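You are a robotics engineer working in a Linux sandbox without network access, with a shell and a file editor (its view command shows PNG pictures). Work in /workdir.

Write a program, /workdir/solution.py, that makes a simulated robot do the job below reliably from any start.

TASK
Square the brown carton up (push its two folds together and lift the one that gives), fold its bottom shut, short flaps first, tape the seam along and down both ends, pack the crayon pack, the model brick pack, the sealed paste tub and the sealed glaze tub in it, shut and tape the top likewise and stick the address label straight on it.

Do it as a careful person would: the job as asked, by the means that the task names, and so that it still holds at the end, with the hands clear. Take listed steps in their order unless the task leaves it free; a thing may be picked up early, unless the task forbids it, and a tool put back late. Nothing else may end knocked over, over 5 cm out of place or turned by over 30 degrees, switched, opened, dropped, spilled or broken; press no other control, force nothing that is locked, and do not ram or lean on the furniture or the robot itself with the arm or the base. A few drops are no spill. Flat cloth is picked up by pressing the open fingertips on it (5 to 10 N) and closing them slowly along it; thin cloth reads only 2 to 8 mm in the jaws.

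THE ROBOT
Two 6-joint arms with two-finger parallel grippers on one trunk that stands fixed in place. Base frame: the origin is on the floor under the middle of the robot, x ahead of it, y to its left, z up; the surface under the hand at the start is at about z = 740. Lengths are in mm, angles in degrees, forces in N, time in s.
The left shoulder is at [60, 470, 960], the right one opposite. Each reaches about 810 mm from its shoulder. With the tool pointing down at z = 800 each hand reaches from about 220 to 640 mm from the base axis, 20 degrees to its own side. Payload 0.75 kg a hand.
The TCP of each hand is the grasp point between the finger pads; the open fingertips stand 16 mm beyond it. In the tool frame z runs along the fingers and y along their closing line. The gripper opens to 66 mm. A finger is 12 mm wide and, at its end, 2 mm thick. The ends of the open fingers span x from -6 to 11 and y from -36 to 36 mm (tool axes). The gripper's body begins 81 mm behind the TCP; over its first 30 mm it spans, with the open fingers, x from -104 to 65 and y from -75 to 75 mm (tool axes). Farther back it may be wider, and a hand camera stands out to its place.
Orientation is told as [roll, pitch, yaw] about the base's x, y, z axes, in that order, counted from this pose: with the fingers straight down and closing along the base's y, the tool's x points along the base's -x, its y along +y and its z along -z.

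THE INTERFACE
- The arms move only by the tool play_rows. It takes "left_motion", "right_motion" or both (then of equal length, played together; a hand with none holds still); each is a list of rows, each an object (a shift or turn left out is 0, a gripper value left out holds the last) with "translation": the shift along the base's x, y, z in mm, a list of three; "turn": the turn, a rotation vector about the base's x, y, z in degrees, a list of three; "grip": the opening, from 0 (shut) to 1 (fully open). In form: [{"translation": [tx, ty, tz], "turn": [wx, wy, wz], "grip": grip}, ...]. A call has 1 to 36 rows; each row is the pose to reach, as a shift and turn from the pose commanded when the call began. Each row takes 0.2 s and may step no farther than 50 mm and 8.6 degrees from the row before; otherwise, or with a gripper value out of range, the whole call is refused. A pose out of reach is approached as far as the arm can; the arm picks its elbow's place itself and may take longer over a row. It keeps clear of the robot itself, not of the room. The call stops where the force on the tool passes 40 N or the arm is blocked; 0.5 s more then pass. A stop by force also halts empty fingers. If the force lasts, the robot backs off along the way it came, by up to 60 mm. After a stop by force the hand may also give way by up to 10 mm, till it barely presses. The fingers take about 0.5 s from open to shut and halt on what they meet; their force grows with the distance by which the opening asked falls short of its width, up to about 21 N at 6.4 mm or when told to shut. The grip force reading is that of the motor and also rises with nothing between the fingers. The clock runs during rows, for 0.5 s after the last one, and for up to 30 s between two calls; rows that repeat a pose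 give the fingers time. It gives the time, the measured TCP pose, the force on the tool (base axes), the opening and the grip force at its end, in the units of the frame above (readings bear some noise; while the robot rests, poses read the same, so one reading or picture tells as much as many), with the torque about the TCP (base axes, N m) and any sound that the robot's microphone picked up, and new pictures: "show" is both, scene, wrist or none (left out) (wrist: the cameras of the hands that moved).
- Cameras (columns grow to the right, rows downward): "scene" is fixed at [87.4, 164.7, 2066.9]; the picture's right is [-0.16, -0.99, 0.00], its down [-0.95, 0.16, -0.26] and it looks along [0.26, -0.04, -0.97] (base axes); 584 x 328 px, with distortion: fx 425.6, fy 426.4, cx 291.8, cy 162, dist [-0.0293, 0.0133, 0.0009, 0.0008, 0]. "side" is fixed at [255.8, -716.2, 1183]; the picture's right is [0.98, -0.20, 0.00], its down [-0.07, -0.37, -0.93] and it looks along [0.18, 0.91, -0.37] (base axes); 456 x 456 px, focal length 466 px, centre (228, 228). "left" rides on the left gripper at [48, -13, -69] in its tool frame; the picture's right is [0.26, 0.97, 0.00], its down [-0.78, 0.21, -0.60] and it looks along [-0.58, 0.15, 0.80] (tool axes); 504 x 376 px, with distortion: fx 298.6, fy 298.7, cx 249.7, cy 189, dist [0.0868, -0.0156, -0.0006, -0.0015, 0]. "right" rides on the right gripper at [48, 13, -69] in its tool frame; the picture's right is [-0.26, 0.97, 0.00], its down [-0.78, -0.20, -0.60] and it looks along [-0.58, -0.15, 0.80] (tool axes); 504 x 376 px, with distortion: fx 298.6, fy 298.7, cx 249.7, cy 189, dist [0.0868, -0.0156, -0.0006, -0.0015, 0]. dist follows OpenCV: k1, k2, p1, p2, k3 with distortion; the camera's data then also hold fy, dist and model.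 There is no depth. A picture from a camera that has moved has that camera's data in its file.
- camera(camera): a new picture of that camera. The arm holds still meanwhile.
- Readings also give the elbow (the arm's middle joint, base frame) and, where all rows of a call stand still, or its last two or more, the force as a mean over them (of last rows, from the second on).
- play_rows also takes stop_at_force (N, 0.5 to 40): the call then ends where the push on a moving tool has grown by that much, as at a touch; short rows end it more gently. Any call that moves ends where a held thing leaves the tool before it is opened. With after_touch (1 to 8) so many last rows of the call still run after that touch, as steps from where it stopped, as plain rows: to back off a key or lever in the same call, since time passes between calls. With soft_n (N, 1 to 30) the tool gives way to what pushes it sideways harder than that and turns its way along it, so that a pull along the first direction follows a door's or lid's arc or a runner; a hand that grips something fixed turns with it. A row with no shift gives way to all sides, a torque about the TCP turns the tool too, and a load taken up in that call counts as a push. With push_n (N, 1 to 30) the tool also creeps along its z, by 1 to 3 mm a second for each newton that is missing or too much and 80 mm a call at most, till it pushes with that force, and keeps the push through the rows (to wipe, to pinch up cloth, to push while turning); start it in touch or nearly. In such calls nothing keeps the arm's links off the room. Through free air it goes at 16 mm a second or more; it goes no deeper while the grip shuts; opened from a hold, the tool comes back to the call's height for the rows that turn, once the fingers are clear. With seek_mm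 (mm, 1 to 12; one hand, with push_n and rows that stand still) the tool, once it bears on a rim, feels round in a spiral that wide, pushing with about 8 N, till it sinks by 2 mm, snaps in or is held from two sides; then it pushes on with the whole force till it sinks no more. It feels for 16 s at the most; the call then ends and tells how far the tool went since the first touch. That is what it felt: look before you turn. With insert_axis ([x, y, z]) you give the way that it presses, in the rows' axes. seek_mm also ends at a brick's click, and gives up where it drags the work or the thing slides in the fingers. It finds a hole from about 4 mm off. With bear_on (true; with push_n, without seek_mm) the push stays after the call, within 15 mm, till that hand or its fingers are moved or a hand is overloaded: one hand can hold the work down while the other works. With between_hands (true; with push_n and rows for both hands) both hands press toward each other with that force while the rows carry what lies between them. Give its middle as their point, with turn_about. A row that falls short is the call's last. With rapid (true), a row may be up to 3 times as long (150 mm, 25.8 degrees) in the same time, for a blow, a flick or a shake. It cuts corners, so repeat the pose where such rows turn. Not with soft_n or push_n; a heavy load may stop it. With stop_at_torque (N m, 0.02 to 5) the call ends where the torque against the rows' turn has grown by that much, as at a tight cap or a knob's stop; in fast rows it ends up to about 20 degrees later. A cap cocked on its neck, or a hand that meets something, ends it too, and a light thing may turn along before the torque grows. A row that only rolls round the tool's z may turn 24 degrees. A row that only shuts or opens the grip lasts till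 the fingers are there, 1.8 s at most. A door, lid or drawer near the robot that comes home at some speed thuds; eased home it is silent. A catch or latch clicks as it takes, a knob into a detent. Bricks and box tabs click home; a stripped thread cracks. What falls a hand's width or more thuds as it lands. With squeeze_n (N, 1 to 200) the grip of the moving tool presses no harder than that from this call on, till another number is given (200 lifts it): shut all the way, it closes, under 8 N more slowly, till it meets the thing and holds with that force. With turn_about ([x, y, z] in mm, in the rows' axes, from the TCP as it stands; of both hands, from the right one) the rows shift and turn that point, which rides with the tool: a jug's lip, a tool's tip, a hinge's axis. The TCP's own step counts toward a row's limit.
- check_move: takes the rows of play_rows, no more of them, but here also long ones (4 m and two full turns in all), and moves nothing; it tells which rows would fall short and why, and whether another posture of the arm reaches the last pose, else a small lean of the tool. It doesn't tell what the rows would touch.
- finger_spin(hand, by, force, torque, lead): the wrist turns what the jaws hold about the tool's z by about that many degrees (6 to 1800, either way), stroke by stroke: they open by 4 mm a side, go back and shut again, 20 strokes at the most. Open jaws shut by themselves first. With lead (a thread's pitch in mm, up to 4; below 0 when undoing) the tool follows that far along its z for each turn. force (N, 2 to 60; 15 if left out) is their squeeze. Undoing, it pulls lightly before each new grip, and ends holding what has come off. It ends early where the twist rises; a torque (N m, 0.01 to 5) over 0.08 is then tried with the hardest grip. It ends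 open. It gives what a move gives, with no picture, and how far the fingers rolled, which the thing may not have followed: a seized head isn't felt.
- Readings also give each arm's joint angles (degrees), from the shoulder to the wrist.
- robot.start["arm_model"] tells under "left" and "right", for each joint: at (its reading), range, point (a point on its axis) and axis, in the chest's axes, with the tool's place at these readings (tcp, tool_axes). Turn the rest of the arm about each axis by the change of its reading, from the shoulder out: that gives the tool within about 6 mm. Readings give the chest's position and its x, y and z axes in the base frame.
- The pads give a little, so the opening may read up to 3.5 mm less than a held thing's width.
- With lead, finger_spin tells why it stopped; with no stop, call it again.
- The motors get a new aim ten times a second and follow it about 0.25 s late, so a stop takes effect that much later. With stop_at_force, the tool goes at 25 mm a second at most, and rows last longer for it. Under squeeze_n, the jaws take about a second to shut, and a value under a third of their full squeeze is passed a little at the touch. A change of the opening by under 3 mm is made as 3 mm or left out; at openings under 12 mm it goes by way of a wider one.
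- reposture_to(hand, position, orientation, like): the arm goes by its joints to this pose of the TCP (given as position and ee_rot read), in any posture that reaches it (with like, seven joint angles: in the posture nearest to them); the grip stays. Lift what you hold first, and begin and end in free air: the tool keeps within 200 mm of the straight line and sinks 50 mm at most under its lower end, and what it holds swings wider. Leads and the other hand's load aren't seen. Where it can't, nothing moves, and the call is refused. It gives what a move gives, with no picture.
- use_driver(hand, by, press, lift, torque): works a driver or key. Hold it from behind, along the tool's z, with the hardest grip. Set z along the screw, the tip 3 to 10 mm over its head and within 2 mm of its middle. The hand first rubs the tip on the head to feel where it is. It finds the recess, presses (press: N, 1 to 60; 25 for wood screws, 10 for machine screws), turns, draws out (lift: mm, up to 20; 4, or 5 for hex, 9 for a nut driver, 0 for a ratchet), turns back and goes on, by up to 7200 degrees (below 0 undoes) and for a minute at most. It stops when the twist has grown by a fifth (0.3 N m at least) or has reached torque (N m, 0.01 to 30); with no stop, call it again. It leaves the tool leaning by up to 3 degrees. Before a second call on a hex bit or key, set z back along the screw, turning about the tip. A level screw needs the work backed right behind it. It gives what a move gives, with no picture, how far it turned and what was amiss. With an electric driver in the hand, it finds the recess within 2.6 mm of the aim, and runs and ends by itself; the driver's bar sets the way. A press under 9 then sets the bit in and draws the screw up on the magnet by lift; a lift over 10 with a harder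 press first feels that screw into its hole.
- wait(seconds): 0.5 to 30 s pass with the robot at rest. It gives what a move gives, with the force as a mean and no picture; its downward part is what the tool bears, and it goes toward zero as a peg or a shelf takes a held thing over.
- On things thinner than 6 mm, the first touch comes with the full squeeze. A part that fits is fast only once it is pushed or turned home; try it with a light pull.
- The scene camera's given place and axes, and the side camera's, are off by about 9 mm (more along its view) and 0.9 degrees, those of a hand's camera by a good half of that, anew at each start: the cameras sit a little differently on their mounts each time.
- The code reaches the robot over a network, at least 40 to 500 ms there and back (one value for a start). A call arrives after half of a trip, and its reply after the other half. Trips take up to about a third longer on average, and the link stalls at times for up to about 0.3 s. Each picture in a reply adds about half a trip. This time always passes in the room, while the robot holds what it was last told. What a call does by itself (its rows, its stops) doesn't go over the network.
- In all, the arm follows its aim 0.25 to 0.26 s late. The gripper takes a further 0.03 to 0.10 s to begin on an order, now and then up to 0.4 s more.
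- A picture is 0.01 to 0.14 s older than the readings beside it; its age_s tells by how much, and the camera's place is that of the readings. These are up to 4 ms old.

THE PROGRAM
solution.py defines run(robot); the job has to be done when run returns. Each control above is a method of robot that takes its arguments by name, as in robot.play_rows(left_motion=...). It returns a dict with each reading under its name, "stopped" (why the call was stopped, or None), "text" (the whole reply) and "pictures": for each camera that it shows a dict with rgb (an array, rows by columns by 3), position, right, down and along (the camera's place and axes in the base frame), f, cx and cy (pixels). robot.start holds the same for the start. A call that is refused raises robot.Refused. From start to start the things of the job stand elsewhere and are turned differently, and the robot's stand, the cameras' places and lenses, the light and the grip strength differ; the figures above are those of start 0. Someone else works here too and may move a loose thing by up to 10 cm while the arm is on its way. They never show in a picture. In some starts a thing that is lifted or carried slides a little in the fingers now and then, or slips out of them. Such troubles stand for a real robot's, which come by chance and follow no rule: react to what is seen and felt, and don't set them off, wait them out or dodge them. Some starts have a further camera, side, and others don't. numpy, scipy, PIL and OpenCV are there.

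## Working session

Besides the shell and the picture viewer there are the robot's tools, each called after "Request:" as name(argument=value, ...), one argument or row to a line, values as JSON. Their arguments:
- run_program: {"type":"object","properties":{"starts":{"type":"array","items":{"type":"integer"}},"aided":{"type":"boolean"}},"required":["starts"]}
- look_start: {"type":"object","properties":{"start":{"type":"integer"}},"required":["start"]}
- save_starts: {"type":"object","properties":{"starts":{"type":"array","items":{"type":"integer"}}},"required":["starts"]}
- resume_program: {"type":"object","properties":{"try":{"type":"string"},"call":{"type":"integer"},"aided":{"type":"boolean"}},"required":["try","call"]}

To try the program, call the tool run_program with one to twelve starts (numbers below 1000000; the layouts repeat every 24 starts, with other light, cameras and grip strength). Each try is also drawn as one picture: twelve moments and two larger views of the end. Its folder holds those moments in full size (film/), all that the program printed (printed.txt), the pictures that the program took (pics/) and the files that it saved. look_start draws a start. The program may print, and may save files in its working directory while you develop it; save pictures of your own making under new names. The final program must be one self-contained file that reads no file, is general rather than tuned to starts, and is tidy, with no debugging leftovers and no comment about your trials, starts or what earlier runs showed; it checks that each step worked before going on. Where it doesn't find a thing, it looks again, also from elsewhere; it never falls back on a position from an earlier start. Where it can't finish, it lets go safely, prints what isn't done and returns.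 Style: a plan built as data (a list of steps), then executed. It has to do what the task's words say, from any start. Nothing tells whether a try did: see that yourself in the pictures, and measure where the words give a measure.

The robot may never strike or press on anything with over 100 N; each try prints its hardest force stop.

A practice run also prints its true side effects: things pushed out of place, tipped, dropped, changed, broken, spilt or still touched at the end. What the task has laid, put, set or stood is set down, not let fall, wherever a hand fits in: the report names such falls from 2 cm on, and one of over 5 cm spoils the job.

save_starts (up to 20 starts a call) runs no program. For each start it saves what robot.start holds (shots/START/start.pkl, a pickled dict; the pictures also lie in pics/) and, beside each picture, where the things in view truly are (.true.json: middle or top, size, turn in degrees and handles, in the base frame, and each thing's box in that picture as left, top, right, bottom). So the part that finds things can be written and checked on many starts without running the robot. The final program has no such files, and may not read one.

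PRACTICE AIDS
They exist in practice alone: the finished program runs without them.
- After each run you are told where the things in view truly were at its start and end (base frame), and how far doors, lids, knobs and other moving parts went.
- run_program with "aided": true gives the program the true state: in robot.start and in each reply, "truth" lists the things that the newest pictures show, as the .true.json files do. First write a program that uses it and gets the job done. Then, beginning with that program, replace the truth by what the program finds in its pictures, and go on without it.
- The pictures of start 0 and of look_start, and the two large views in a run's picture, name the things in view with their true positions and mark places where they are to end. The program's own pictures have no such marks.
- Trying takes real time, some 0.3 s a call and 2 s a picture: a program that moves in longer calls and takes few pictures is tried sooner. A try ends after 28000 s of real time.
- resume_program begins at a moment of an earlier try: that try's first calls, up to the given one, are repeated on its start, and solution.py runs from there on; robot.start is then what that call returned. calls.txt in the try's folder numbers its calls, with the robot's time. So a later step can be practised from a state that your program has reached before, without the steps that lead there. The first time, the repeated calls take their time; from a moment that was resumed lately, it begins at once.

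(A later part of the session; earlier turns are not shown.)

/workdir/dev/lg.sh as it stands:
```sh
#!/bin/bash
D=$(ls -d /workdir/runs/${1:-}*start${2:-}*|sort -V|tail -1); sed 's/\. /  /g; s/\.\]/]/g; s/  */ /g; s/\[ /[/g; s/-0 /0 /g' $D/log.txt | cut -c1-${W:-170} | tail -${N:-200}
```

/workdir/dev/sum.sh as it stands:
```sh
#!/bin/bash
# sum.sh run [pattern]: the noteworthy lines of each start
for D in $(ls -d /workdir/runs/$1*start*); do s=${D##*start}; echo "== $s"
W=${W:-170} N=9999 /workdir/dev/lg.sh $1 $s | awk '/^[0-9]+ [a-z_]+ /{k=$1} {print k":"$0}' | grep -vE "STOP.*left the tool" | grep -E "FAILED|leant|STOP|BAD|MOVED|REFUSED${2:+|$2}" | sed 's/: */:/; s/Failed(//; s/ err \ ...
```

Request:
run_program(
  starts=[288,292,295,299,300,302],
  aided=true,
)

```text
start 288: the program ran to its end; ended at 2530 s after 1222 calls; force stops 1, the hardest at 40 N; side effects: none; picture: runs/121_start288/film.png
truly, at the start (base frame, mm): brown carton middle [404.0, 14.0, 742.0], turned -119.0 degrees; crayon pack middle [320.0, 333.0, 758.0], turned -97.0 degrees; brown carton inside top [365.0, 36.0, 818.0], turned -119.0 degrees; model brick pack middle [400.0, 233.0, 765.0], turned -97.0 degrees; sealed paste tub middle [412.0, 342.0, 768.0], turned -97.0 degrees; sealed glaze tub middle [308.0, 226.0, 767.0], turned -97.0 degrees; address label middle [532.0, 363.0, 815.0], turned -101.0 degrees; brown carton back bottom flap middle [253.0, -73.0, 751.0], turned to 0.0 degrees (shut 90.0, open 0.0); brown carton front bottom flap middle [326.0, 58.0, 742.0], turned to 0.0 degrees (shut 90.0, open 0.0); brown carton left bottom flap middle [347.0, 86.0, 748.0], turned to 0.0 degrees (shut 90.0, open 0.0); brown carton back wall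 middle [330.0, -116.0, 751.0], turned to 178.0 degrees (shut 90.0, open 0.0); brown carton right bottom flap middle [239.0, -105.0, 744.0], turned to -0.0 degrees (shut 90.0, open 0.0); brown carton left wall middle [421.0, 45.0, 748.0], turned to 2.0 degrees (shut 90.0, open 0.0); order parts board middle [361.0, 288.0, 744.0], turned -97.0 degrees; brown carton right wall middle [313.0, -147.0, 744.0], turned to 2.0 degrees (shut 90.0, open 0.0); label feeder middle [558.0, 358.0, 777.0], turned -101.0 degrees
truly, at the end (base frame, mm): brown carton middle [487.0, -73.0, 792.0], turned -69.0 degrees; crayon pack middle [393.0, -52.0, 757.0], turned 110.0 degrees; brown carton inside top [415.0, -101.0, 748.0], turned -69.0 degrees; model brick pack middle [453.0, -112.0, 763.0], turned 24.0 degrees; sealed paste tub middle [384.0, -140.0, 766.0], turned 118.0 degrees; sealed glaze tub middle [453.0, -61.0, 765.0], turned -49.0 degrees; address label middle [532.0, 363.0, 815.0], turned -101.0 degrees; brown carton right top flap middle [441.0, -173.0, 838.0], turned to 91.3 degrees (shut 90.0, open 0.0); red tape gun middle [418.0, -309.0, 769.0], turned 2.0 degrees; brown carton right wall middle [456.0, -208.0, 792.0], turned to 87.6 degrees (shut 90.0, open 0.0); brown carton back top flap middle [370.0, -125.0, 871.0], turned to 43.7 degrees (shut 90.0, open 0.0); brown carton front top flap middle [462.0, -83.0, 870.0], turned to 44.3 degrees (shut 90.0, open 0.0); brown carton right bottom flap middle [441.0, -173.0, 745.0], turned to 89.7 degrees (shut 90.0, open 0.0); brown carton left top flap middle [391.0, -34.0, 839.0], turned to 90.9 degrees (shut 90.0, open 0.0); brown carton back wall middle [346.0, -134.0, 792.0], turned to 92.4 degrees (shut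 90.0, open 0.0); brown carton left wall middle [376.0, 1.0, 792.0], turned to 87.6 degrees (shut 90.0, open 0.0)
truly, parts that move: brown carton back bottom flap turns from 90 (shut) to 0 (open) degrees: 0 at the start, -4.3 to 90.5 on the way, 90 at the end; brown carton front bottom flap turns from 90 (shut) to 0 (open) degrees: 0 at the start, -7.7 to 90.4 on the way, 90 at the end; brown carton left bottom flap turns from 90 (shut) to 0 (open) degrees: 0 at the start, -6.6 to 154 on the way, 89.7 at the end; brown carton back wall turns from 90 (shut) to 0 (open) degrees: 178 at the start, 45 to 178 on the way, 92.4 at the end; brown carton right bottom flap turns from 90 (shut) to 0 (open) degrees: -0 at the start, -1.1 to 164.5 on the way, 89.7 at the end; brown carton left wall turns from 90 (shut) to 0 (open) degrees: 2 at the start, 2 to 135 on the way, 87.6 at the end; brown carton right wall turns from 90 (shut) to 0 (open) degrees: 2 at the start, 2 to 135 on the way, 87.6 at the end; brown carton back top flap turns from 90 (shut) to 0 (open) degrees: 0 at the start, -115.9 to 90.4 on the way, 43.7 at the end
tape: the roller has not got onto the top
tape: the roller has not got onto the top
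bring_to_work: the carton does not get to a good place
bring_to_work: the carton does not get to a good place

start 292: the program ran to its end; ended at 2425 s after 1065 calls; force stops 0; side effects: none; picture: runs/121_start292/film.png
truly, at the start (base frame, mm): brown carton middle [489.0, -51.0, 742.0], turned -95.0 degrees; crayon pack middle [407.0, 268.0, 758.0], turned -95.0 degrees; brown carton inside top [444.0, -47.0, 818.0], turned -95.0 degrees; model brick pack middle [489.0, 171.0, 765.0], turned -95.0 degrees; sealed paste tub middle [498.0, 280.0, 768.0], turned -95.0 degrees; sealed glaze tub middle [397.0, 161.0, 767.0], turned -95.0 degrees; address label middle [612.0, 302.0, 815.0], turned -73.0 degrees; order parts board middle [448.0, 224.0, 744.0], turned -95.0 degrees; brown carton left bottom flap middle [407.0, -9.0, 748.0], turned to 0.0 degrees (shut 90.0, open 0.0); brown carton front bottom flap middle [400.0, -44.0, 742.0], turned to 0.0 degrees (shut 90.0, open 0.0); brown carton back bottom flap middle [388.0, -193.0, 751.0], turned to 0.0 degrees (shut 90.0, open 0.0); brown carton right bottom flap middle [389.0, -229.0, 744.0], turned to -0.0 degrees (shut 90.0, open 0.0); brown carton left wall middle [491.0, -16.0, 748.0], turned to 2.0 degrees (shut 90.0, open 0.0); label feeder middle [637.0, 310.0, 777.0], turned -73.0 degrees; brown carton back wall middle [477.0, -200.0, 751.0], turned to 178.0 degrees (shut 90.0, open 0.0); brown carton right wall middle [474.0, -236.0, 744.0], turned to 2.0 degrees (shut 90.0, open 0.0)
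truly, at the end (base frame, mm): brown carton middle [491.0, -90.0, 792.0], turned -66.0 degrees; crayon pack middle [392.0, -73.0, 757.0], turned 113.0 degrees; brown carton inside top [420.0, -120.0, 748.0], turned -66.0 degrees; model brick pack middle [460.0, -129.0, 763.0], turned 26.0 degrees; sealed paste tub middle [391.0, -159.0, 765.0], turned 123.0 degrees; sealed glaze tub middle [451.0, -81.0, 765.0], turned 45.0 degrees; address label middle [388.0, -138.0, 845.0], turned -156.0 degrees; brown carton right top flap middle [450.0, -191.0, 834.0], turned to 97.1 degrees (shut 90.0, open 0.0); brown carton back top flap middle [387.0, -141.0, 843.0], turned to 90.0 degrees (shut 90.0, open 0.0); brown carton right wall middle [466.0, -226.0, 792.0], turned to 87.6 degrees (shut 90.0, open 0.0); brown carton back wall middle [352.0, -156.0, 792.0], turned to 92.4 degrees (shut 90.0, open 0.0); order parts board middle [448.0, 224.0, 744.0], turned -95.0 degrees; red tape gun middle [564.0, -406.0, 769.0], turned -9.0 degrees; brown carton right bottom flap middle [449.0, -191.0, 745.0], turned to 89.7 degrees (shut 90.0, open 0.0); brown carton front top flap middle [456.0, -105.0, 843.0], turned to 90.3 degrees (shut 90.0, open 0.0); folded t-shirt middle [520.0, -663.0, 771.0], turned -89.0 degrees
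truly, parts that move: brown carton left bottom flap turns from 90 (shut) to 0 (open) degrees: 0 at the start, 0 to 156.5 on the way, 89.7 at the end; brown carton front bottom flap turns from 90 (shut) to 0 (open) degrees: 0 at the start, -2.1 to 90.5 on the way, 90 at the end; brown carton back bottom flap turns from 90 (shut) to 0 (open) degrees: 0 at the start, -3 to 90.4 on the way, 90 at the end; brown carton right bottom flap turns from 90 (shut) to 0 (open) degrees: -0 at the start, -0 to 156.8 on the way, 89.7 at the end; brown carton left wall turns from 90 (shut) to 0 (open) degrees: 2 at the start, 2 to 130.8 on the way, 87.6 at the end; brown carton back wall turns from 90 (shut) to 0 (open) degrees: 178 at the start, 49.2 to 178 on the way, 92.4 at the end; brown carton right wall turns from 90 (shut) to 0 (open) degrees: 2 at the start, 2 to 130.8 on the way, 87.6 at the end; brown carton left top flap turns from 90 (shut) to 0 (open) degrees: 0 at the start, 0 to 155.5 on the way, 93.8 at the end
The carton is packed, taped and labelled.

start 295: the program ran to its end; ended at 2350 s after 1116 calls; force stops 0; side effects: none; picture: runs/121_start295/film.png
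truly, at the start (base frame, mm): brown carton middle [450.0, 9.0, 742.0], turned -92.0 degrees; crayon pack middle [331.0, 288.0, 758.0], turned -93.0 degrees; brown carton inside top [405.0, 11.0, 818.0], turned -92.0 degrees; model brick pack middle [416.0, 194.0, 765.0], turned -93.0 degrees; sealed paste tub middle [422.0, 304.0, 768.0], turned -93.0 degrees; sealed glaze tub middle [326.0, 180.0, 767.0], turned -93.0 degrees; address label middle [577.0, 250.0, 815.0], turned -112.0 degrees; brown carton front bottom flap middle [361.0, 12.0, 742.0], turned to 0.0 degrees (shut 90.0, open 0.0); brown carton left bottom flap middle [366.0, 47.0, 748.0], turned to 0.0 degrees (shut 90.0, open 0.0); brown carton back bottom flap middle [355.0, -138.0, 751.0], turned to 0.0 degrees (shut 90.0, open 0.0); brown carton left wall middle [451.0, 44.0, 748.0], turned to 2.0 degrees (shut 90.0, open 0.0); brown carton back wall middle [444.0, -141.0, 751.0], turned to 178.0 degrees (shut 90.0, open 0.0); brown carton right bottom flap middle [358.0, -173.0, 744.0], turned to -0.0 degrees (shut 90.0, open 0.0); brown carton right wall middle [443.0, -176.0, 744.0], turned to 2.0 degrees (shut 90.0, open 0.0); brown carton left top flap middle [536.0, 41.0, 748.0], turned to 0.0 degrees (shut 90.0, open 0.0); brown carton front top flap middle [538.0, 6.0, 742.0], turned to 0.0 degrees (shut 90.0, open 0.0)
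truly, at the end (base frame, mm): brown carton middle [497.0, -96.0, 792.0], turned -69.0 degrees; crayon pack middle [400.0, -77.0, 757.0], turned 110.0 degrees; brown carton inside top [425.0, -123.0, 748.0], turned -69.0 degrees; model brick pack middle [462.0, -134.0, 763.0], turned 23.0 degrees; sealed paste tub middle [391.0, -162.0, 766.0], turned 121.0 degrees; sealed glaze tub middle [458.0, -84.0, 765.0], turned 106.0 degrees; address label middle [392.0, -139.0, 845.0], turned -160.0 degrees; brown carton right top flap middle [451.0, -195.0, 839.0], turned to 90.2 degrees (shut 90.0, open 0.0); brown carton right wall middle [465.0, -230.0, 792.0], turned to 87.8 degrees (shut 90.0, open 0.0); brown carton back top flap middle [391.0, -142.0, 843.0], turned to 89.8 degrees (shut 90.0, open 0.0); order parts board middle [374.0, 246.0, 744.0], turned -93.0 degrees; red tape gun middle [518.0, -400.0, 769.0], turned -11.0 degrees; brown carton back wall middle [355.0, -155.0, 792.0], turned to 92.2 degrees (shut 90.0, open 0.0); folded t-shirt middle [470.0, -663.0, 771.0], turned -89.0 degrees; brown carton right bottom flap middle [451.0, -195.0, 745.0], turned to 89.7 degrees (shut 90.0, open 0.0); brown carton front top flap middle [461.0, -110.0, 843.0], turned to 90.2 degrees (shut 90.0, open 0.0)
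truly, parts that move: brown carton front bottom flap turns from 90 (shut) to 0 (open) degrees: 0 at the start, -0.6 to 90.4 on the way, 90 at the end; brown carton left bottom flap turns from 90 (shut) to 0 (open) degrees: 0 at the start, 0 to 154.2 on the way, 89.7 at the end; brown carton back bottom flap turns from 90 (shut) to 0 (open) degrees: 0 at the start, -3.2 to 90.5 on the way, 90 at the end; brown carton left wall turns from 90 (shut) to 0 (open) degrees: 2 at the start, 2 to 135 on the way, 87.8 at the end; brown carton back wall turns from 90 (shut) to 0 (open) degrees: 178 at the start, 45 to 178 on the way, 92.2 at the end; brown carton right bottom flap turns from 90 (shut) to 0 (open) degrees: -0 at the start, -0 to 160.9 on the way, 89.7 at the end; brown carton right wall turns from 90 (shut) to 0 (open) degrees: 2 at the start, 2 to 135 on the way, 87.8 at the end; brown carton left top flap turns from 90 (shut) to 0 (open) degrees: 0 at the start, 0 to 150.4 on the way, 89.9 at the end
pack: the glaze tub is no longer where it was
The carton is packed, taped and labelled.

start 299: the program ran to its end; ended at 2480 s after 1097 calls; force stops 0; side effects: none; picture: runs/121_start299/film.png
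truly, at the start (base frame, mm): crayon pack middle [312.0, 319.0, 758.0], turned -107.0 degrees; brown carton inside top [303.0, -26.0, 818.0], turned -92.0 degrees; model brick pack middle [371.0, 206.0, 765.0], turned -107.0 degrees; sealed paste tub middle [403.0, 312.0, 768.0], turned -107.0 degrees; sealed glaze tub middle [280.0, 216.0, 767.0], turned -107.0 degrees; address label middle [523.0, 280.0, 815.0], turned -77.0 degrees; order parts board middle [343.0, 267.0, 744.0], turned -107.0 degrees; brown carton left wall middle [349.0, 7.0, 748.0], turned to 2.0 degrees (shut 90.0, open 0.0); brown carton left top flap middle [433.0, 4.0, 748.0], turned to 0.0 degrees (shut 90.0, open 0.0); label feeder middle [548.0, 286.0, 777.0], turned -77.0 degrees; brown carton front top flap middle [436.0, -31.0, 742.0], turned to 0.0 degrees (shut 90.0, open 0.0); brown carton left bottom flap middle [264.0, 10.0, 748.0], turned to 0.0 degrees (shut 90.0, open 0.0); brown carton front bottom flap middle [258.0, -25.0, 742.0], turned to 0.0 degrees (shut 90.0, open 0.0); brown carton back wall middle [341.0, -178.0, 751.0], turned to 178.0 degrees (shut 90.0, open 0.0); brown carton back top flap middle [430.0, -181.0, 751.0], turned to 0.0 degrees (shut 90.0, open 0.0); brown carton back bottom flap middle [253.0, -174.0, 751.0], turned to 0.0 degrees (shut 90.0, open 0.0)
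truly, at the end (base frame, mm): brown carton middle [489.0, -87.0, 792.0], turned -66.0 degrees; crayon pack middle [393.0, -72.0, 757.0], turned 114.0 degrees; brown carton inside top [419.0, -118.0, 748.0], turned -66.0 degrees; model brick pack middle [455.0, -128.0, 763.0], turned 26.0 degrees; sealed paste tub middle [388.0, -157.0, 766.0], turned 110.0 degrees; sealed glaze tub middle [453.0, -77.0, 765.0], turned -84.0 degrees; address label middle [387.0, -138.0, 845.0], turned -156.0 degrees; red tape gun middle [474.0, -406.0, 769.0], turned 10.0 degrees; order parts board middle [343.0, 267.0, 744.0], turned -107.0 degrees; brown carton right top flap middle [448.0, -189.0, 834.0], turned to 97.9 degrees (shut 90.0, open 0.0); brown carton back top flap middle [386.0, -139.0, 843.0], turned to 90.2 degrees (shut 90.0, open 0.0); brown carton right wall middle [465.0, -223.0, 792.0], turned to 87.6 degrees (shut 90.0, open 0.0); brown carton back wall middle [351.0, -154.0, 792.0], turned to 92.4 degrees (shut 90.0, open 0.0); folded t-shirt middle [420.0, -663.0, 771.0], turned -89.0 degrees; folded t-shirt middle [429.0, -658.0, 750.0], turned -91.0 degrees; label feeder middle [548.0, 286.0, 777.0], turned -77.0 degrees
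truly, parts that move: brown carton left wall turns from 90 (shut) to 0 (open) degrees: 2 at the start, 2 to 135 on the way, 87.6 at the end; brown carton left top flap turns from 90 (shut) to 0 (open) degrees: 0 at the start, 0 to 160.2 on the way, 96.5 at the end; brown carton front top flap turns from 90 (shut) to 0 (open) degrees: 0 at the start, -112.2 to 90.5 on the way, 90.3 at the end; brown carton left bottom flap turns from 90 (shut) to 0 (open) degrees: 0 at the start, 0 to 154.6 on the way, 89.7 at the end; brown carton front bottom flap turns from 90 (shut) to 0 (open) degrees: 0 at the start, -0.3 to 90.4 on the way, 90 at the end; brown carton back wall turns from 90 (shut) to 0 (open) degrees: 178 at the start, 45 to 178 on the way, 92.4 at the end; brown carton back top flap turns from 90 (shut) to 0 (open) degrees: 0 at the start, -115.6 to 90.5 on the way, 90.2 at the end; brown carton back bottom flap turns from 90 (shut) to 0 (open) degrees: 0 at the start, -5 to 90.6 on the way, 90 at the end
The carton is packed, taped and labelled.

start 300: the program ran to its end; ended at 2326 s after 1108 calls; force stops 0; side effects: none; picture: runs/121_start300/film.png
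truly, at the start (base frame, mm): crayon pack middle [318.0, 276.0, 758.0], turned -92.0 degrees; brown carton inside top [403.0, -41.0, 818.0], turned -75.0 degrees; model brick pack middle [405.0, 183.0, 765.0], turned -92.0 degrees; sealed paste tub middle [408.0, 293.0, 768.0], turned -92.0 degrees; sealed glaze tub middle [315.0, 168.0, 767.0], turned -92.0 degrees; address label middle [575.0, 241.0, 815.0], turned -121.0 degrees; brown carton left bottom flap middle [355.0, -17.0, 748.0], turned to 0.0 degrees (shut 90.0, open 0.0); brown carton front bottom flap middle [360.0, -52.0, 742.0], turned to 0.0 degrees (shut 90.0, open 0.0); brown carton left wall middle [437.0, 4.0, 748.0], turned to 2.0 degrees (shut 90.0, open 0.0); brown carton back bottom flap middle [398.0, -197.0, 751.0], turned to 0.0 degrees (shut 90.0, open 0.0); order parts board middle [362.0, 234.0, 744.0], turned -92.0 degrees; label feeder middle [597.0, 227.0, 777.0], turned -121.0 degrees; brown carton right bottom flap middle [410.0, -230.0, 744.0], turned to -0.0 degrees (shut 90.0, open 0.0); brown carton back wall middle [484.0, -175.0, 751.0], turned to 178.0 degrees (shut 90.0, open 0.0); brown carton left top flap middle [519.0, 26.0, 748.0], turned to 0.0 degrees (shut 90.0, open 0.0); brown carton front top flap middle [532.0, -7.0, 742.0], turned to 0.0 degrees (shut 90.0, open 0.0)
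truly, at the end (base frame, mm): brown carton middle [489.0, -93.0, 792.0], turned -69.0 degrees; crayon pack middle [394.0, -76.0, 757.0], turned 109.0 degrees; brown carton inside top [417.0, -120.0, 748.0], turned -69.0 degrees; model brick pack middle [453.0, -133.0, 763.0], turned 23.0 degrees; sealed paste tub middle [383.0, -160.0, 766.0], turned 121.0 degrees; sealed glaze tub middle [451.0, -83.0, 765.0], turned 77.0 degrees; address label middle [383.0, -138.0, 845.0], turned -160.0 degrees; brown carton right top flap middle [443.0, -193.0, 833.0], turned to 99.4 degrees (shut 90.0, open 0.0); brown carton right wall middle [458.0, -228.0, 792.0], turned to 87.7 degrees (shut 90.0, open 0.0); brown carton back top flap middle [383.0, -140.0, 843.0], turned to 90.1 degrees (shut 90.0, open 0.0); red tape gun middle [492.0, -347.0, 769.0], turned -8.0 degrees; order parts board middle [362.0, 234.0, 744.0], turned -92.0 degrees; brown carton back wall middle [347.0, -153.0, 792.0], turned to 92.3 degrees (shut 90.0, open 0.0); folded t-shirt middle [470.0, -663.0, 771.0], turned -89.0 degrees; brown carton right bottom flap middle [443.0, -193.0, 745.0], turned to 89.7 degrees (shut 90.0, open 0.0); brown carton front top flap middle [453.0, -107.0, 843.0], turned to 90.3 degrees (shut 90.0, open 0.0)
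truly, parts that move: brown carton left bottom flap turns from 90 (shut) to 0 (open) degrees: 0 at the start, 0 to 155.2 on the way, 89.7 at the end; brown carton front bottom flap turns from 90 (shut) to 0 (open) degrees: 0 at the start, -0.1 to 90.4 on the way, 90 at the end; brown carton left wall turns from 90 (shut) to 0 (open) degrees: 2 at the start, 2 to 135 on the way, 87.7 at the end; brown carton back bottom flap turns from 90 (shut) to 0 (open) degrees: 0 at the start, -2.6 to 90.6 on the way, 90 at the end; brown carton right bottom flap turns from 90 (shut) to 0 (open) degrees: -0 at the start, -0 to 162.8 on the way, 89.7 at the end; brown carton back wall turns from 90 (shut) to 0 (open) degrees: 178 at the start, 45 to 178 on the way, 92.3 at the end; brown carton left top flap turns from 90 (shut) to 0 (open) degrees: 0 at the start, 0 to 154.8 on the way, 92.9 at the end; brown carton front top flap turns from 90 (shut) to 0 (open) degrees: 0 at the start, -117.8 to 90.4 on the way, 90.3 at the end
The carton is packed, taped and labelled.

start 302: the program ran to its end; ended at 2199 s after 1119 calls; force stops 0; side effects: none; picture: runs/121_start302/film.png
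truly, at the start (base frame, mm): brown carton middle [424.0, -43.0, 742.0], turned -83.0 degrees; crayon pack middle [298.0, 387.0, 758.0], turned -101.0 degrees; brown carton inside top [380.0, -49.0, 818.0], turned -83.0 degrees; model brick pack middle [368.0, 281.0, 765.0], turned -101.0 degrees; sealed paste tub middle [390.0, 388.0, 768.0], turned -101.0 degrees; sealed glaze tub middle [277.0, 281.0, 767.0], turned -101.0 degrees; address label middle [497.0, 281.0, 815.0], turned -101.0 degrees; brown carton left bottom flap middle [335.0, -19.0, 748.0], turned to 0.0 degrees (shut 90.0, open 0.0); brown carton front bottom flap middle [336.0, -54.0, 742.0], turned to 0.0 degrees (shut 90.0, open 0.0); brown carton left wall middle [420.0, -8.0, 748.0], turned to 2.0 degrees (shut 90.0, open 0.0); brown carton left top flap middle [504.0, 3.0, 748.0], turned to 0.0 degrees (shut 90.0, open 0.0); brown carton front top flap middle [512.0, -32.0, 742.0], turned to 0.0 degrees (shut 90.0, open 0.0); brown carton back bottom flap middle [355.0, -203.0, 751.0], turned to 0.0 degrees (shut 90.0, open 0.0); brown carton back wall middle [443.0, -192.0, 751.0], turned to 178.0 degrees (shut 90.0, open 0.0); brown carton right bottom flap middle [363.0, -237.0, 744.0], turned to -0.0 degrees (shut 90.0, open 0.0); brown carton right wall middle [448.0, -227.0, 744.0], turned to 2.0 degrees (shut 90.0, open 0.0)
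truly, at the end (base frame, mm): brown carton middle [483.0, -96.0, 792.0], turned -68.0 degrees; crayon pack middle [387.0, -80.0, 757.0], turned -69.0 degrees; brown carton inside top [412.0, -125.0, 748.0], turned -68.0 degrees; model brick pack middle [449.0, -136.0, 763.0], turned -156.0 degrees; sealed paste tub middle [380.0, -165.0, 766.0], turned 116.0 degrees; sealed glaze tub middle [447.0, -86.0, 765.0], turned -96.0 degrees; address label middle [381.0, -142.0, 845.0], turned -157.0 degrees; order parts board middle [334.0, 339.0, 744.0], turned -101.0 degrees; red tape gun middle [420.0, -408.0, 769.0], turned -5.0 degrees; brown carton right top flap middle [440.0, -197.0, 835.0], turned to 95.8 degrees (shut 90.0, open 0.0); brown carton back top flap middle [378.0, -145.0, 843.0], turned to 90.2 degrees (shut 90.0, open 0.0); brown carton right wall middle [455.0, -232.0, 792.0], turned to 87.8 degrees (shut 90.0, open 0.0); brown carton back wall middle [343.0, -160.0, 792.0], turned to 92.2 degrees (shut 90.0, open 0.0); folded t-shirt middle [420.0, -663.0, 771.0], turned -89.0 degrees; label feeder middle [522.0, 277.0, 777.0], turned -101.0 degrees; folded t-shirt middle [428.0, -658.0, 750.0], turned -91.0 degrees
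truly, parts that move: brown carton left bottom flap turns from 90 (shut) to 0 (open) degrees: 0 at the start, 0 to 153.8 on the way, 89.7 at the end; brown carton front bottom flap turns from 90 (shut) to 0 (open) degrees: 0 at the start, -1.2 to 90.4 on the way, 90 at the end; brown carton left wall turns from 90 (shut) to 0 (open) degrees: 2 at the start, 2 to 135 on the way, 87.8 at the end; brown carton left top flap turns from 90 (shut) to 0 (open) degrees: 0 at the start, 0 to 154.2 on the way, 91.3 at the end; brown carton front top flap turns from 90 (shut) to 0 (open) degrees: 0 at the start, -114 to 90.4 on the way, 90.3 at the end; brown carton back bottom flap turns from 90 (shut) to 0 (open) degrees: 0 at the start, -2.5 to 90.5 on the way, 90 at the end; brown carton back wall turns from 90 (shut) to 0 (open) degrees: 178 at the start, 45 to 178 on the way, 92.2 at the end; brown carton right bottom flap turns from 90 (shut) to 0 (open) degrees: -0 at the start, -0.1 to 161.6 on the way, 89.7 at the end
pack: the crayon pack is no longer where it was
The carton is packed, taped and labelled.
```

```bash
cd /workdir; dev/sum.sh 121 " label \[| tape \[" | cut -c1-230
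```

```text
== 288
3:MOVED 182 model brick pack [400.0, 233.0, 765.0] [402.0, 245.0, 765.0] 11.0
4:STOP 206 stopped in row 23 (right hand): the force on the tool passed its limit at 40 N (the readings are from after the stop); the commanded pose is now the m
14:tape [0.64, 0.61, 0.6, 0.6, 0.58, 0.73, 0.82, 0.75, 0.77, 0.76, 0.71, 0.69, 0.63, 0.69, 1.27, 1.27, 1.28, 1.07, 0.96, 1.01]
29:FAILED @993 'the roller has not got onto the top') tape:384
29:tape [0.83, 0.74, 0.12, 0.13, 0.12, 0.13, -0.61, -0.67, 0.11, 0.03, 0.03, 0.04, 0.91, 0.45, 1.01, 0.99, 0.93, 0.02, -0.01, 0.01]
29:tape [0.83, 1.01, 0.47, 0.5, 0.12, 0.13, -0.46, -0.13, 0.97, 1.78, 1.85, 1.34, 0.91, 0.45, 1.23, 1.3, 1.26, 0.02, -0.01, 0.01]
29:tape [0.83, 1.21, 1.33, 1.39, 1.27, 0.81, -0.46, -0.13, 0.97, 1.78, 1.98, 1.34, 0.91, 0.45, 1.23, 1.3, 1.26, 0.03, 0.0, 0.01]
29:FAILED @1108 'the roller has not got onto the top') tape:384
29:tape [0.56, 0.6, 0.18, 0.15, 0.15, 0.15, -0.64, -0.72, 0.1, 0.04, 0.05, 0.07, 0.86, 0.43, 1.16, 1.08, 1.03, -0.0, 0.02, -0.01]
29:tape [0.56, 1.06, 0.54, 0.58, 0.16, 0.17, -0.34, -0.19, 0.49, 1.45, 1.72, 1.35, 0.86, 0.46, 1.32, 1.23, 1.26, -0.0, 0.02, -0.01]
29:tape [0.59, 1.25, 1.25, 1.24, 1.12, 0.67, -0.34, -0.19, 0.49, 1.45, 1.78, 1.35, 0.86, 0.59, 1.32, 1.23, 1.26, 0.02, 0.02, 0.02]
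26:FAILED @1165 'the carton does not get to a good place') bring_to_work:280
26:FAILED @1193 'the carton does not get to a good place') bring_to_work:280
26:FAILED @1221 'the carton does not get to a good place') bring_to_work:280
== 292
14:tape [0.62, 0.53, 0.55, 0.54, 0.55, 0.53, 0.53, 0.55, 0.57, 0.58, 0.59, 0.64, 0.65, 0.66, 0.92, 0.95, 0.87, 0.95, 0.93, 0.92]
31:tape [0.32, 0.7, 0.66, 0.63, 0.62, 0.57, 0.56, 0.58, 0.59, 0.61, 0.67, 0.65, 0.66, 0.71, 0.94, 0.93, 0.94, 0.94, 0.88, 0.89]
35:label [0.1 36.7 52.3] -0.02 1.00
== 295
14:tape [0.52, 0.63, 0.63, 0.65, 0.73, 0.81, 0.75, 0.88, 0.84, 0.74, 0.73, 0.76, 0.75, 0.81, 1.04, 0.98, 0.89, 1.11, 1.07, 1.04]
21:MOVED 676 glaze tub [326.0, 180.0, 767.0] [404.0, 202.0, 767.0] -3.00
21:FAILED @676 'the glaze tub is no longer where it was') pack:551 take_item:520 confirm:78 confirm:59
31:tape [0.53, 0.77, 0.75, 0.76, 0.8, 0.94, 0.79, 0.85, 0.83, 0.76, 0.73, 0.73, 0.73, 0.78, 0.98, 0.95, 0.93, 1.07, 1.05, 1.04]
35:label [0.9 35 52.3] -0.71 1.00
== 299
14:tape [0.71, 0.59, 0.6, 0.58, 0.58, 0.72, 0.85, 0.82, 0.64, 0.62, 0.64, 0.65, 0.68, 0.55, 1.13, 1.14, 1.03, 1.02, 0.98, 1.0]
31:tape [0.87, 0.67, 0.67, 0.66, 0.61, 0.59, 0.57, 0.55, 0.55, 0.59, 0.62, 0.64, 0.66, 0.69, 0.85, 0.85, 0.82, 1.06, 1.05, 1.05]
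35:label [-1.4 37.1 52.3] -0.14 1.00
== 300
14:tape [0.71, 0.64, 0.65, 0.64, 0.63, 0.63, 0.62, 0.65, 0.67, 0.69, 0.73, 0.73, 0.75, 0.8, 1.14, 1.14, 1.08, 1.07, 1.02, 1.02]
31:tape [0.88, 0.77, 0.75, 0.74, 0.82, 0.97, 0.77, 0.73, 0.76, 0.73, 0.75, 0.76, 0.76, 0.82, 1.07, 1.07, 0.98, 1.05, 1.02, 1.03]
35:label [-1.6 38 52.3] -0.62 0.99
== 302
14:tape [0.73, 0.63, 0.64, 0.64, 0.63, 0.69, 0.77, 0.78, 0.75, 0.7, 0.7, 0.68, 0.7, 0.66, 1.18, 1.05, 1.16, 0.99, 0.94, 0.99]
18:MOVED 561 crayon pack [298.0, 387.0, 758.0] [313.0, 360.0, 758.0] -1.00
18:FAILED @561 'the crayon pack is no longer where it was') pack:551 take_item:520 confirm:78 confirm:59
31:tape [0.78, 0.72, 0.69, 0.7, 0.82, 0.81, 0.76, 0.81, 0.79, 0.7, 0.7, 0.66, 0.67, 0.56, 0.99, 0.87, 0.96, 1.07, 1.06, 1.08]
35:label [-0.2 34.8 52.3] 0.34 1.00
```

```bash
cd /workdir; cat src/moves.py
```

```text
from world import *

# ---------------------------------------------------------------- the manoeuvres, as lists of moves in the frame of what they work on


class Move:
    """Poses, forces and openings for the left and the right hand; None leaves one as it is."""

    def __init__(self, poses, push=(None, None), gaps=(None, None), **how):
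        self.poses, self.push, self.gaps, self.how = poses, push, gaps, how


def one(side, pose, push=None, gap=None, **how):
    return Move(*[(None, value) if side > 0 else (value, None) for value in (pose, push, gap)], **how)


def both(pose, push=None, gap=None, right=None, **how):
    """The left hand's move, and the same turned half round for the right hand."""
    return Move((pose, Pose(R=rz(180)) @ (right or pose)), (push, None if push is None else rz(180) @ push), (gap, gap), **how)


def each(left, right):
    """The left hand's part of some moves, together with the right hand's part of others."""
    return [Move((a.poses[0], b.poses[1]), (a.push[0], b.push[1]), a.gaps, **a.how) for a, b in zip(left, right)]


def cos(angle):
    return np.cos(np.radians(angle))


def stride(first, last, most):
    return np.linspace(first, last, int(abs(last - first) / most) + 2)[1:]


LEFT, RIGHT, NONE, SQUARE = -1, 1, np.zeros(3), Carton(Pose())


def on_flap(wall, angle, out, reach):
    return SQUARE.flap(wall, 'top', angle)([0, out, reach])


def into_flap(wall, angle):
    return -SQUARE.flap(wall, 'top', angle).R[:, 1]


def finger_at(place, R, toward, gap, x=2.8):
    """The pose that brings the end of one finger, the one on the side toward, to this place."""
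    return tip_at(place, R, x, np.sign(R[:, 1] @ toward) * gap / 2)


def press_flat(height, force=0.0, **how):
    """Frame: on the table under the flat carton's middle, x toward its top flaps."""
    hands = [tip_at([-35, y, z + height], tilt(bearing, 12), 7.7) for y, z, bearing in ((125, 9, -45), (-125, 12.4, 45))]
    return Move(hands, (-force * Z,) * 2, (50, 50), **how)


def crack_moves():
    """Frame: on the table under the middle of the lying front wall. One hand pins that wall's flap, the other lifts the fold."""
    def pin(inward, z, lean=38):
        return finger_at([inward - 126.6, -25, z], tilt(-10, lean, 90), -Z, 5.6)

    def fold(opening, inward, under):
        return finger_at(A([-100, -110, BOARD]) + rx(-opening) @ [0, inward - 146.6, -under], tilt(65, 35, 90), -Z, 71.6)

    crack = [Move((pin(-8, 90), fold(2, -12, 3.3) + 90 * Z), gaps=(0, 66)),
             Move((pin(-8, 20), fold(2, -12, 3.3) + 15 * Z)),
             Move((pin(-8, 5), fold(2, -10, 1)), speed=25, settle=True), one(RIGHT, fold(2, -10, 7), speed=15),
             one(LEFT, pin(3, 4.5), speed=15), one(LEFT, pin(3, 2), -15 * Z, speed=15, hold=1),
             one(RIGHT, fold(2, 12, 7.5), speed=15)]
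    crack += [one(RIGHT, fold(a, 15, 7.5), speed=25) for a in (6, 12, 20, 30)]
    widen = [one(LEFT, pin(12, 2, 48), -12 * Z, speed=20), one(LEFT, pin(12, 2, 48), -28 * Z, hold=1)]
    widen += [one(RIGHT, fold(a, 20, 5), speed=45) for a in range(40, 111, 10)] + [one(RIGHT, fold(110, 20, 5), hold=10)]
    widen += [one(RIGHT, fold(a, 20, 5)) for a in (95, 80, 65, 58)]
    leave = [one(LEFT, pin(8, 8, 48), NONE), one(LEFT, pin(-30, 20, 45)), one(RIGHT, fold(48, 10, 8), speed=30)]
    leave += [one(RIGHT, fold(40, -15, 15)), one(RIGHT, fold(35, -30, 15) + [-15, 0, 45])]
    return crack, widen, leave


def pinch(flap, lean, roll):
    return flap @ Pose([0, 0, FLAP - 15], ry(180 + lean) @ rz(roll))


def hook_moves(carton):
    """World frame. Takes the lying carton by its upper bottom flap, rocking it up on the far ends of its flaps."""
    pivot, axis = Pose(carton.flap('front', 'top')([0, BOARD / 2, FLAP])), carton.pose.R[:, 0]
    grips = {a: pivot @ Pose(R=turn(axis * a)) @ pivot.inv() @ pinch(carton.flap('back', 'bottom'), 33, 0) for a in range(0, 29, 7)}
    path = [Pose(grip.p, grips[28].R) + 15 * (1 - a / 28) * Z for a, grip in grips.items()]
    moves = [one(RIGHT, path[0] @ Pose([0, 0, -50]), gap=60), one(RIGHT, path[0], speed=50)]
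    return moves + [one(RIGHT, pose, gap=gap) for pose, gap in zip(path[1:], (52, 44, 36, 30))] + [one(RIGHT, path[-1], gap=0, hold=4)]


def shear_moves(opening, held):
    """Frame: the middle of the hanging carton, which stays there; held is the right hand's pose on the far wall."""
    def hands(angle, out):
        carton = Carton(Pose(), angle)
        push = tip_at(carton.flap('left', 'top', 3)([0, out, 30]), tilt(180 + .8 * max(0, 70 - angle), 30, 180))
        return push, carton.wall('front') @ held

    start = [Move((hands(opening, 35)[0], None), gaps=(0, None)), Move((hands(opening, 12)[0], None))]
    push = [Move(hands(angle, 4)) for angle in stride(opening, 30, 12)]
    back = [Move(hands(angle, 4 if angle < 90 else 12)) for angle in stride(30, 90, 12)]
    return start + push, back + [Move((hands(90, 45)[0] + 30 * Z, None))]


def carry_moves(carton, goal, wall='front', lean=33, roll=180):
    """World frame. Its stages: take the carton by a long flap, bring it to goal, let go."""
    start, end = (pinch(c.flap(wall, 'top'), lean, roll) for c in (carton, carton.at(goal)))
    take = [one(RIGHT, start @ Pose([0, 0, -45]), gap=30), one(RIGHT, start, speed=50, settle=True), one(RIGHT, start, gap=0, hold=4)]
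    bring = [one(RIGHT, start + 3 * Z), one(RIGHT, end + 3 * Z, speed=50), one(RIGHT, end, settle=True)]
    return take, bring, [one(RIGHT, end, gap=30, hold=3), one(RIGHT, end @ Pose([0, 0, -50]))]


def short_moves(start=0.0):
    def at(angle, out=4):
        return tip_at(on_flap('left', angle, out, 60 if angle < 80 else 52), tilt(180, 22, 180))

    moves = [both(at(start, 30), gap=60), both(at(start, 14), settle=True)]
    moves += [both(at(a), 7 * into_flap('left', a), speed=50) for a in stride(start + 5, 115, 20)]
    return moves + [both(at(70), NONE, speed=50), both(at(45, 8)), both(at(40, 8) + 25 * Z)]


def crease_moves():
    """Each hand straddles an end wall and squeezes its flap flat against it, so that the flap stays down afterwards."""
    def at(depth, gap, **how):
        hands = [finger_at(on_flap('left', 0, BOARD / 2, -depth), tilt(180, 24, roll), X, 16) for roll in (-90, 90)]
        return both(hands[0], None, gap, hands[1], **how)

    squeeze = [at(37, gap, hold=2) for gap in (46, 34, 24)] + [at(37, 16, hold=18), at(37, 60, hold=3)]
    return [at(-70, 60), at(-35, 60, settle=True), at(37, 60, speed=30)] + squeeze + [at(-80, 60)]


def on_long_flap(angle, out, reach):
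    return tip_at(on_flap('back', angle, out, reach) + np.interp(angle, (0, 20, 45, 90), (-13, -18, -12, 12)) * X, tilt(180, 42 + 4 * cos(angle), -25 * cos(angle) ** 3))


def long_moves(start=0.0):
    moves = [both(on_long_flap(start, 18, 74), gap=0), both(on_long_flap(start, 14, 68), settle=True)]
    moves += [both(on_long_flap(a, 9 * cos(a) + 1, 62 - a / 11), min(3 + k, 7) * into_flap('back', a), speed=40, firm=True)
              for k, a in enumerate(np.linspace(start, 90, 11)[1:])]
    return moves + [both(on_long_flap(91, 1, 52), -16 * Z, hold=10)]


def seam_moves():
    """While the right hand keeps the far flap down, the left one opens astride the seam; and later it leaves."""
    def astride(gap, z, roll=0):
        return finger_at(on_flap('back', 90, BOARD / 2, 42) + [24 + gap * .7, 0, z], tilt(180, 38 - gap / 5, roll), Y, gap + 3, 7.7)

    hold = [one(LEFT, astride(gap, 4, 20), -4 * Z - gap / 28 * Y, gap, speed=30, hold=1) for gap in (0, 22, 44, 66)]
    hold += [one(LEFT, astride(66, 0), push, speed=20, hold=1) for push in (-6 * Z - 2 * Y, -12 * Z - Y, -24 * Z)]
    hold += [one(RIGHT, Pose(R=rz(180)) @ on_long_flap(91, 1, 52) + [-45, 0, 40], NONE)]
    return hold, [one(LEFT, astride(66, 40) + 10 * X, NONE, speed=40)]


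def corner_moves():
    """The left hand holds the carton down beside the gun's lane."""
    def at(z, back=0):
        return tip_at([68, -59, TOP + z], tilt(138, 65, 20), 7.7) @ Pose([0, 0, -back])

    hold = [one(LEFT, at(25, 70), gap=0), one(LEFT, at(12), settle=True), one(LEFT, at(0), -14 * Z, speed=20), one(LEFT, at(0), -26 * Z, hold=1)]
    return hold, [one(LEFT, at(25, 60), NONE, speed=40)]


GUN_GRIP = tip_at([-175, 33.5, -5], ry(2) @ DOWN @ rz(180))
GUN_BALLS = A([(0, 0, z, 14) for z in (-18, 0, 18)] + [(-14, 22, z, 9) for z in (-20, 0, 20)] + [(-45, 12, 0, 30)]
              + [(*point, 32) for point in ring(30, 0, ROLL, 6)] + [(a, 33.5, 0, 19) for a in (-180, -215, -250, -280)], float)
END, DROP = LENGTH / 2 + 12, -46


def tipping(gun, grip):
    """Held level, the gun would swing down between the fingers; so it is rolled onto its edge, head on the table, and then lifted."""
    edge, swing = Pose([0, -12, -29]), min(0, -4 - bearing_of(gun.R[:, 0]))
    path = [gun @ edge @ Pose(R=rz(swing * u) @ ry(8 * u) @ rx(56 * u)) @ edge.inv() @ grip for u in np.linspace(0, 1, 29)]
    return path + [path[-1] + 80 * Z]


def roll(grip, along, z, lean, push=None, steer=0, **how):
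    """The roller's middle to a place on the seam's line, with the handle leaning ahead by lean."""
    gun = Pose([along, 0, TOP + z], rx(steer) @ ry(lean) @ np.column_stack([-Z, -X, Y]))
    return one(RIGHT, gun @ grip, push, **how)


def tape_moves(grip):
    """Its stages: near the first end, up that, over its edge, along the top in two parts, down the second end, the cut, and away."""
    near = [roll(grip, -175, 30, -45), roll(grip, -160, 18, -55, settle=True), roll(grip, -END - 14, DROP, -55, settle=True)]
    up = [roll(grip, -END, DROP, -55, force * X, speed=15, hold=2) for force in (0, 3, 5, 7)]
    up += [roll(grip, -END, z, lean, 7 * X, speed=20) for z, lean in ((-37, -57), (-27, -60), (-16, -63), (-6, -66))]
    over = [roll(grip, -END, z, -66, 6.5 * X, speed=15) for z in range(2, 36, 5)]
    onto = [roll(grip, -118, 13, -45, 4 * X, speed=15), roll(grip, -112, 12, -25, 3 * X - 5 * Z, speed=15)]
    top = [roll(grip, along, 12, lean, X - force * Z, speed=25) for along, lean, force in
           ((-108, -5, 12), (-98, 1, 17), (-70, 1, 18), (-30, 8, 20), (20, 10, 20), (60, 12, 20), (90, 16, 18))]
    down = [roll(grip, 106, 12, 30, X - 9 * Z, speed=25), roll(grip, END - 2, 10, 38, X - 2 * Z, speed=15)]
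    down += [roll(grip, END + 7, z, lean, NONE, speed=20) for z, lean in ((0, 48), (-3, 63), (-6, 78))]
    down += [roll(grip, END, -6, 78, -force * X, speed=15, hold=1) for force in (3, 7)]
    down += [roll(grip, END, z, lean, -7 * X, steer, speed=20, spin=12) for z, lean, steer in ((-20, 78, 2), (-34, 77, 4), (DROP, 76, 6))]
    cut = [roll(grip, END + 2, DROP, lean, -3 * X, max(0, lean - 50) / 4, speed=20, spin=10) for lean in (60, 50, 44, 38, 32, 26)]
    away = [roll(grip, END + 25, DROP + 5, 30, NONE, speed=30), roll(grip, END + 25, 30, 30), roll(grip, 0, 80, 0)]
    return near, up, over, onto + top[:3], top[3:], down, cut, away


# Where the fingers clamp the carton's ends (across and up), how far the hands are rolled to stay above the other things, and the force.
TO_SIDE, TO_BOTTOM, LEVEL = ((43, 0), 0, 10), ((45, -70), -20, 8), ((0, 34), 0, 12)


def tumble_moves(carton, goal, hold, roll, press):
    """World frame. Both hands clamp the end walls at hold and bring the carton to goal, by a quarter turn about its long axis at most.

    The fingertips only grip while they point nearly straight at the card."""
    up = unit((carton.pose.R[2] + goal.R[2]) * [0, 1, 1])
    way = -1 if up[1] < -.5 else 1
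    up, hold = rx(way * roll) @ up, (way * hold[0], hold[1])

    def clamp(pose, out=0, force=0, **how):
        hands = []
        for end in (1, -1):
            R = axes(-end * X * cos(9) - up * cos(81), np.cross(up, X))
            hands.append(pose @ tip_at([end * (LENGTH / 2 + out), *hold], R @ rz(180 * (R[:, 0] @ up > 0)), 7.7))
        return Move(hands, (-force * pose.R[:, 0], force * pose.R[:, 0]), (50, 50), **how)

    middle = Pose([0, *hold])
    poses = [(carton.pose @ middle).toward(goal @ middle, share) @ middle.inv() for share in np.linspace(0, 1, 7)]
    poses = [pose + max(0, TABLE + 11 - carton.at(pose).corners[:, 2].min()) * Z for pose in poses]
    moves = [clamp(carton.pose, 25), clamp(carton.pose, 3, settle=True), clamp(carton.pose, 0, press, speed=20)]
    return moves + [clamp(pose, 0, press) for pose in poses] + [clamp(goal + -Z, 0, press, speed=25), clamp(goal, 25, speed=30)]


def spread_moves(start, peak):
    def at(angle, inward=0, reach=62):
        return tip_at(on_flap('back', angle, -4.5 - inward, reach) + 15 * X, tilt(180, 30))

    moves = [both(at(start, 12, 100), gap=0), both(at(start, 12), settle=True)]
    moves += [both(at(a), -6 * into_flap('back', a), speed=40) for a in np.linspace(start, peak, 9)[1:]]
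    eased = at(max(peak, -65), 14) if peak < -65 else at(start, 12)
    return moves + [both(at(peak), hold=15), both(eased, NONE, speed=40), both(eased + 80 * Z)]


def raise_moves(start, peak):
    def at(angle, out=0, up=0):
        R = tilt(180, 36)
        return finger_at(on_flap('back', angle, BOARD / 2, FLAP) + [20 + max(angle, 0) / 2.5, out, up] + 12 * R[:, 2], R, Y, 44)

    moves = [both(at(start, 9, 45), gap=44), both(at(start, 9), settle=True), both(at(start), speed=20)]
    moves += [both(at(a), -6 * Y, speed=40) for a in np.linspace(start, peak, 8)[1:]]
    return moves + [both(at(peak - 35), NONE, speed=40), both(at(peak - 35, 0, 50))]


def peel_moves():
    """Frame: the label's middle on its feeder, x toward the feeder's back."""
    def at(inward, z=0, tip=75):
        return tip_at([inward - 57, 0, z], tilt(0, tip, 90))

    reach = [one(LEFT, at(-45, 70), gap=30), one(LEFT, at(-30, 3)), one(LEFT, at(-8), settle=True), one(LEFT, at(17), speed=25, settle=True), one(LEFT, at(17), gap=0, hold=4)]
    return reach, [one(LEFT, at(0, 6), speed=15), one(LEFT, at(-30, 15), speed=20), one(LEFT, at(-100, 60), speed=40), one(LEFT, at(-100, 150, 65), speed=40)]


LABEL_BALLS = A([(x, y, z, 12) for x in (-26, 2, 30) for y, z in ((0, 30), (-5, 60), (-14, 90), (-22, 105))], float)
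LABEL_SIDE = 36


def label_moves(slip=Pose()):
    """The left hand lays the label along the near flap; the right one pins its free end, then presses it on all over."""
    def laying(along, z):
        return tip_at([along, LABEL_SIDE, TOP + z], tilt(180, 65, 90)) @ slip.inv()

    def dab(along, z, push=None, **how):
        return one(RIGHT, tip_at([along, LABEL_SIDE, TOP + z], tilt(0, 22), 7.7), push, **how)

    lay = [one(LEFT, laying(18, 110)), one(LEFT, laying(18, 85), settle=True)]
    lay += [one(LEFT, laying(*at), speed=25) for at in ((18, 62), (26, 45), (36, 25), (40, 10), (40, 4))]
    pin = [dab(-42, 50, gap=40), dab(-42, 10, settle=True), dab(-42, 0, speed=15), dab(-42, 0, -8 * Z, hold=2)]
    pin += [one(LEFT, laying(40, 7), gap=8, hold=3), one(LEFT, laying(62, 8), speed=15), one(LEFT, laying(110, 12), speed=30), one(LEFT, laying(170, 60))]
    press = [dab(-42, 12, NONE, speed=30)]
    for along in (-21, 0, 22, 46):
        press += [dab(along, 8), dab(along, 0, -8 * Z, speed=15, hold=2), dab(along, 12, NONE, speed=30)]
    return lay, pin, press + [dab(20, 80)]
```

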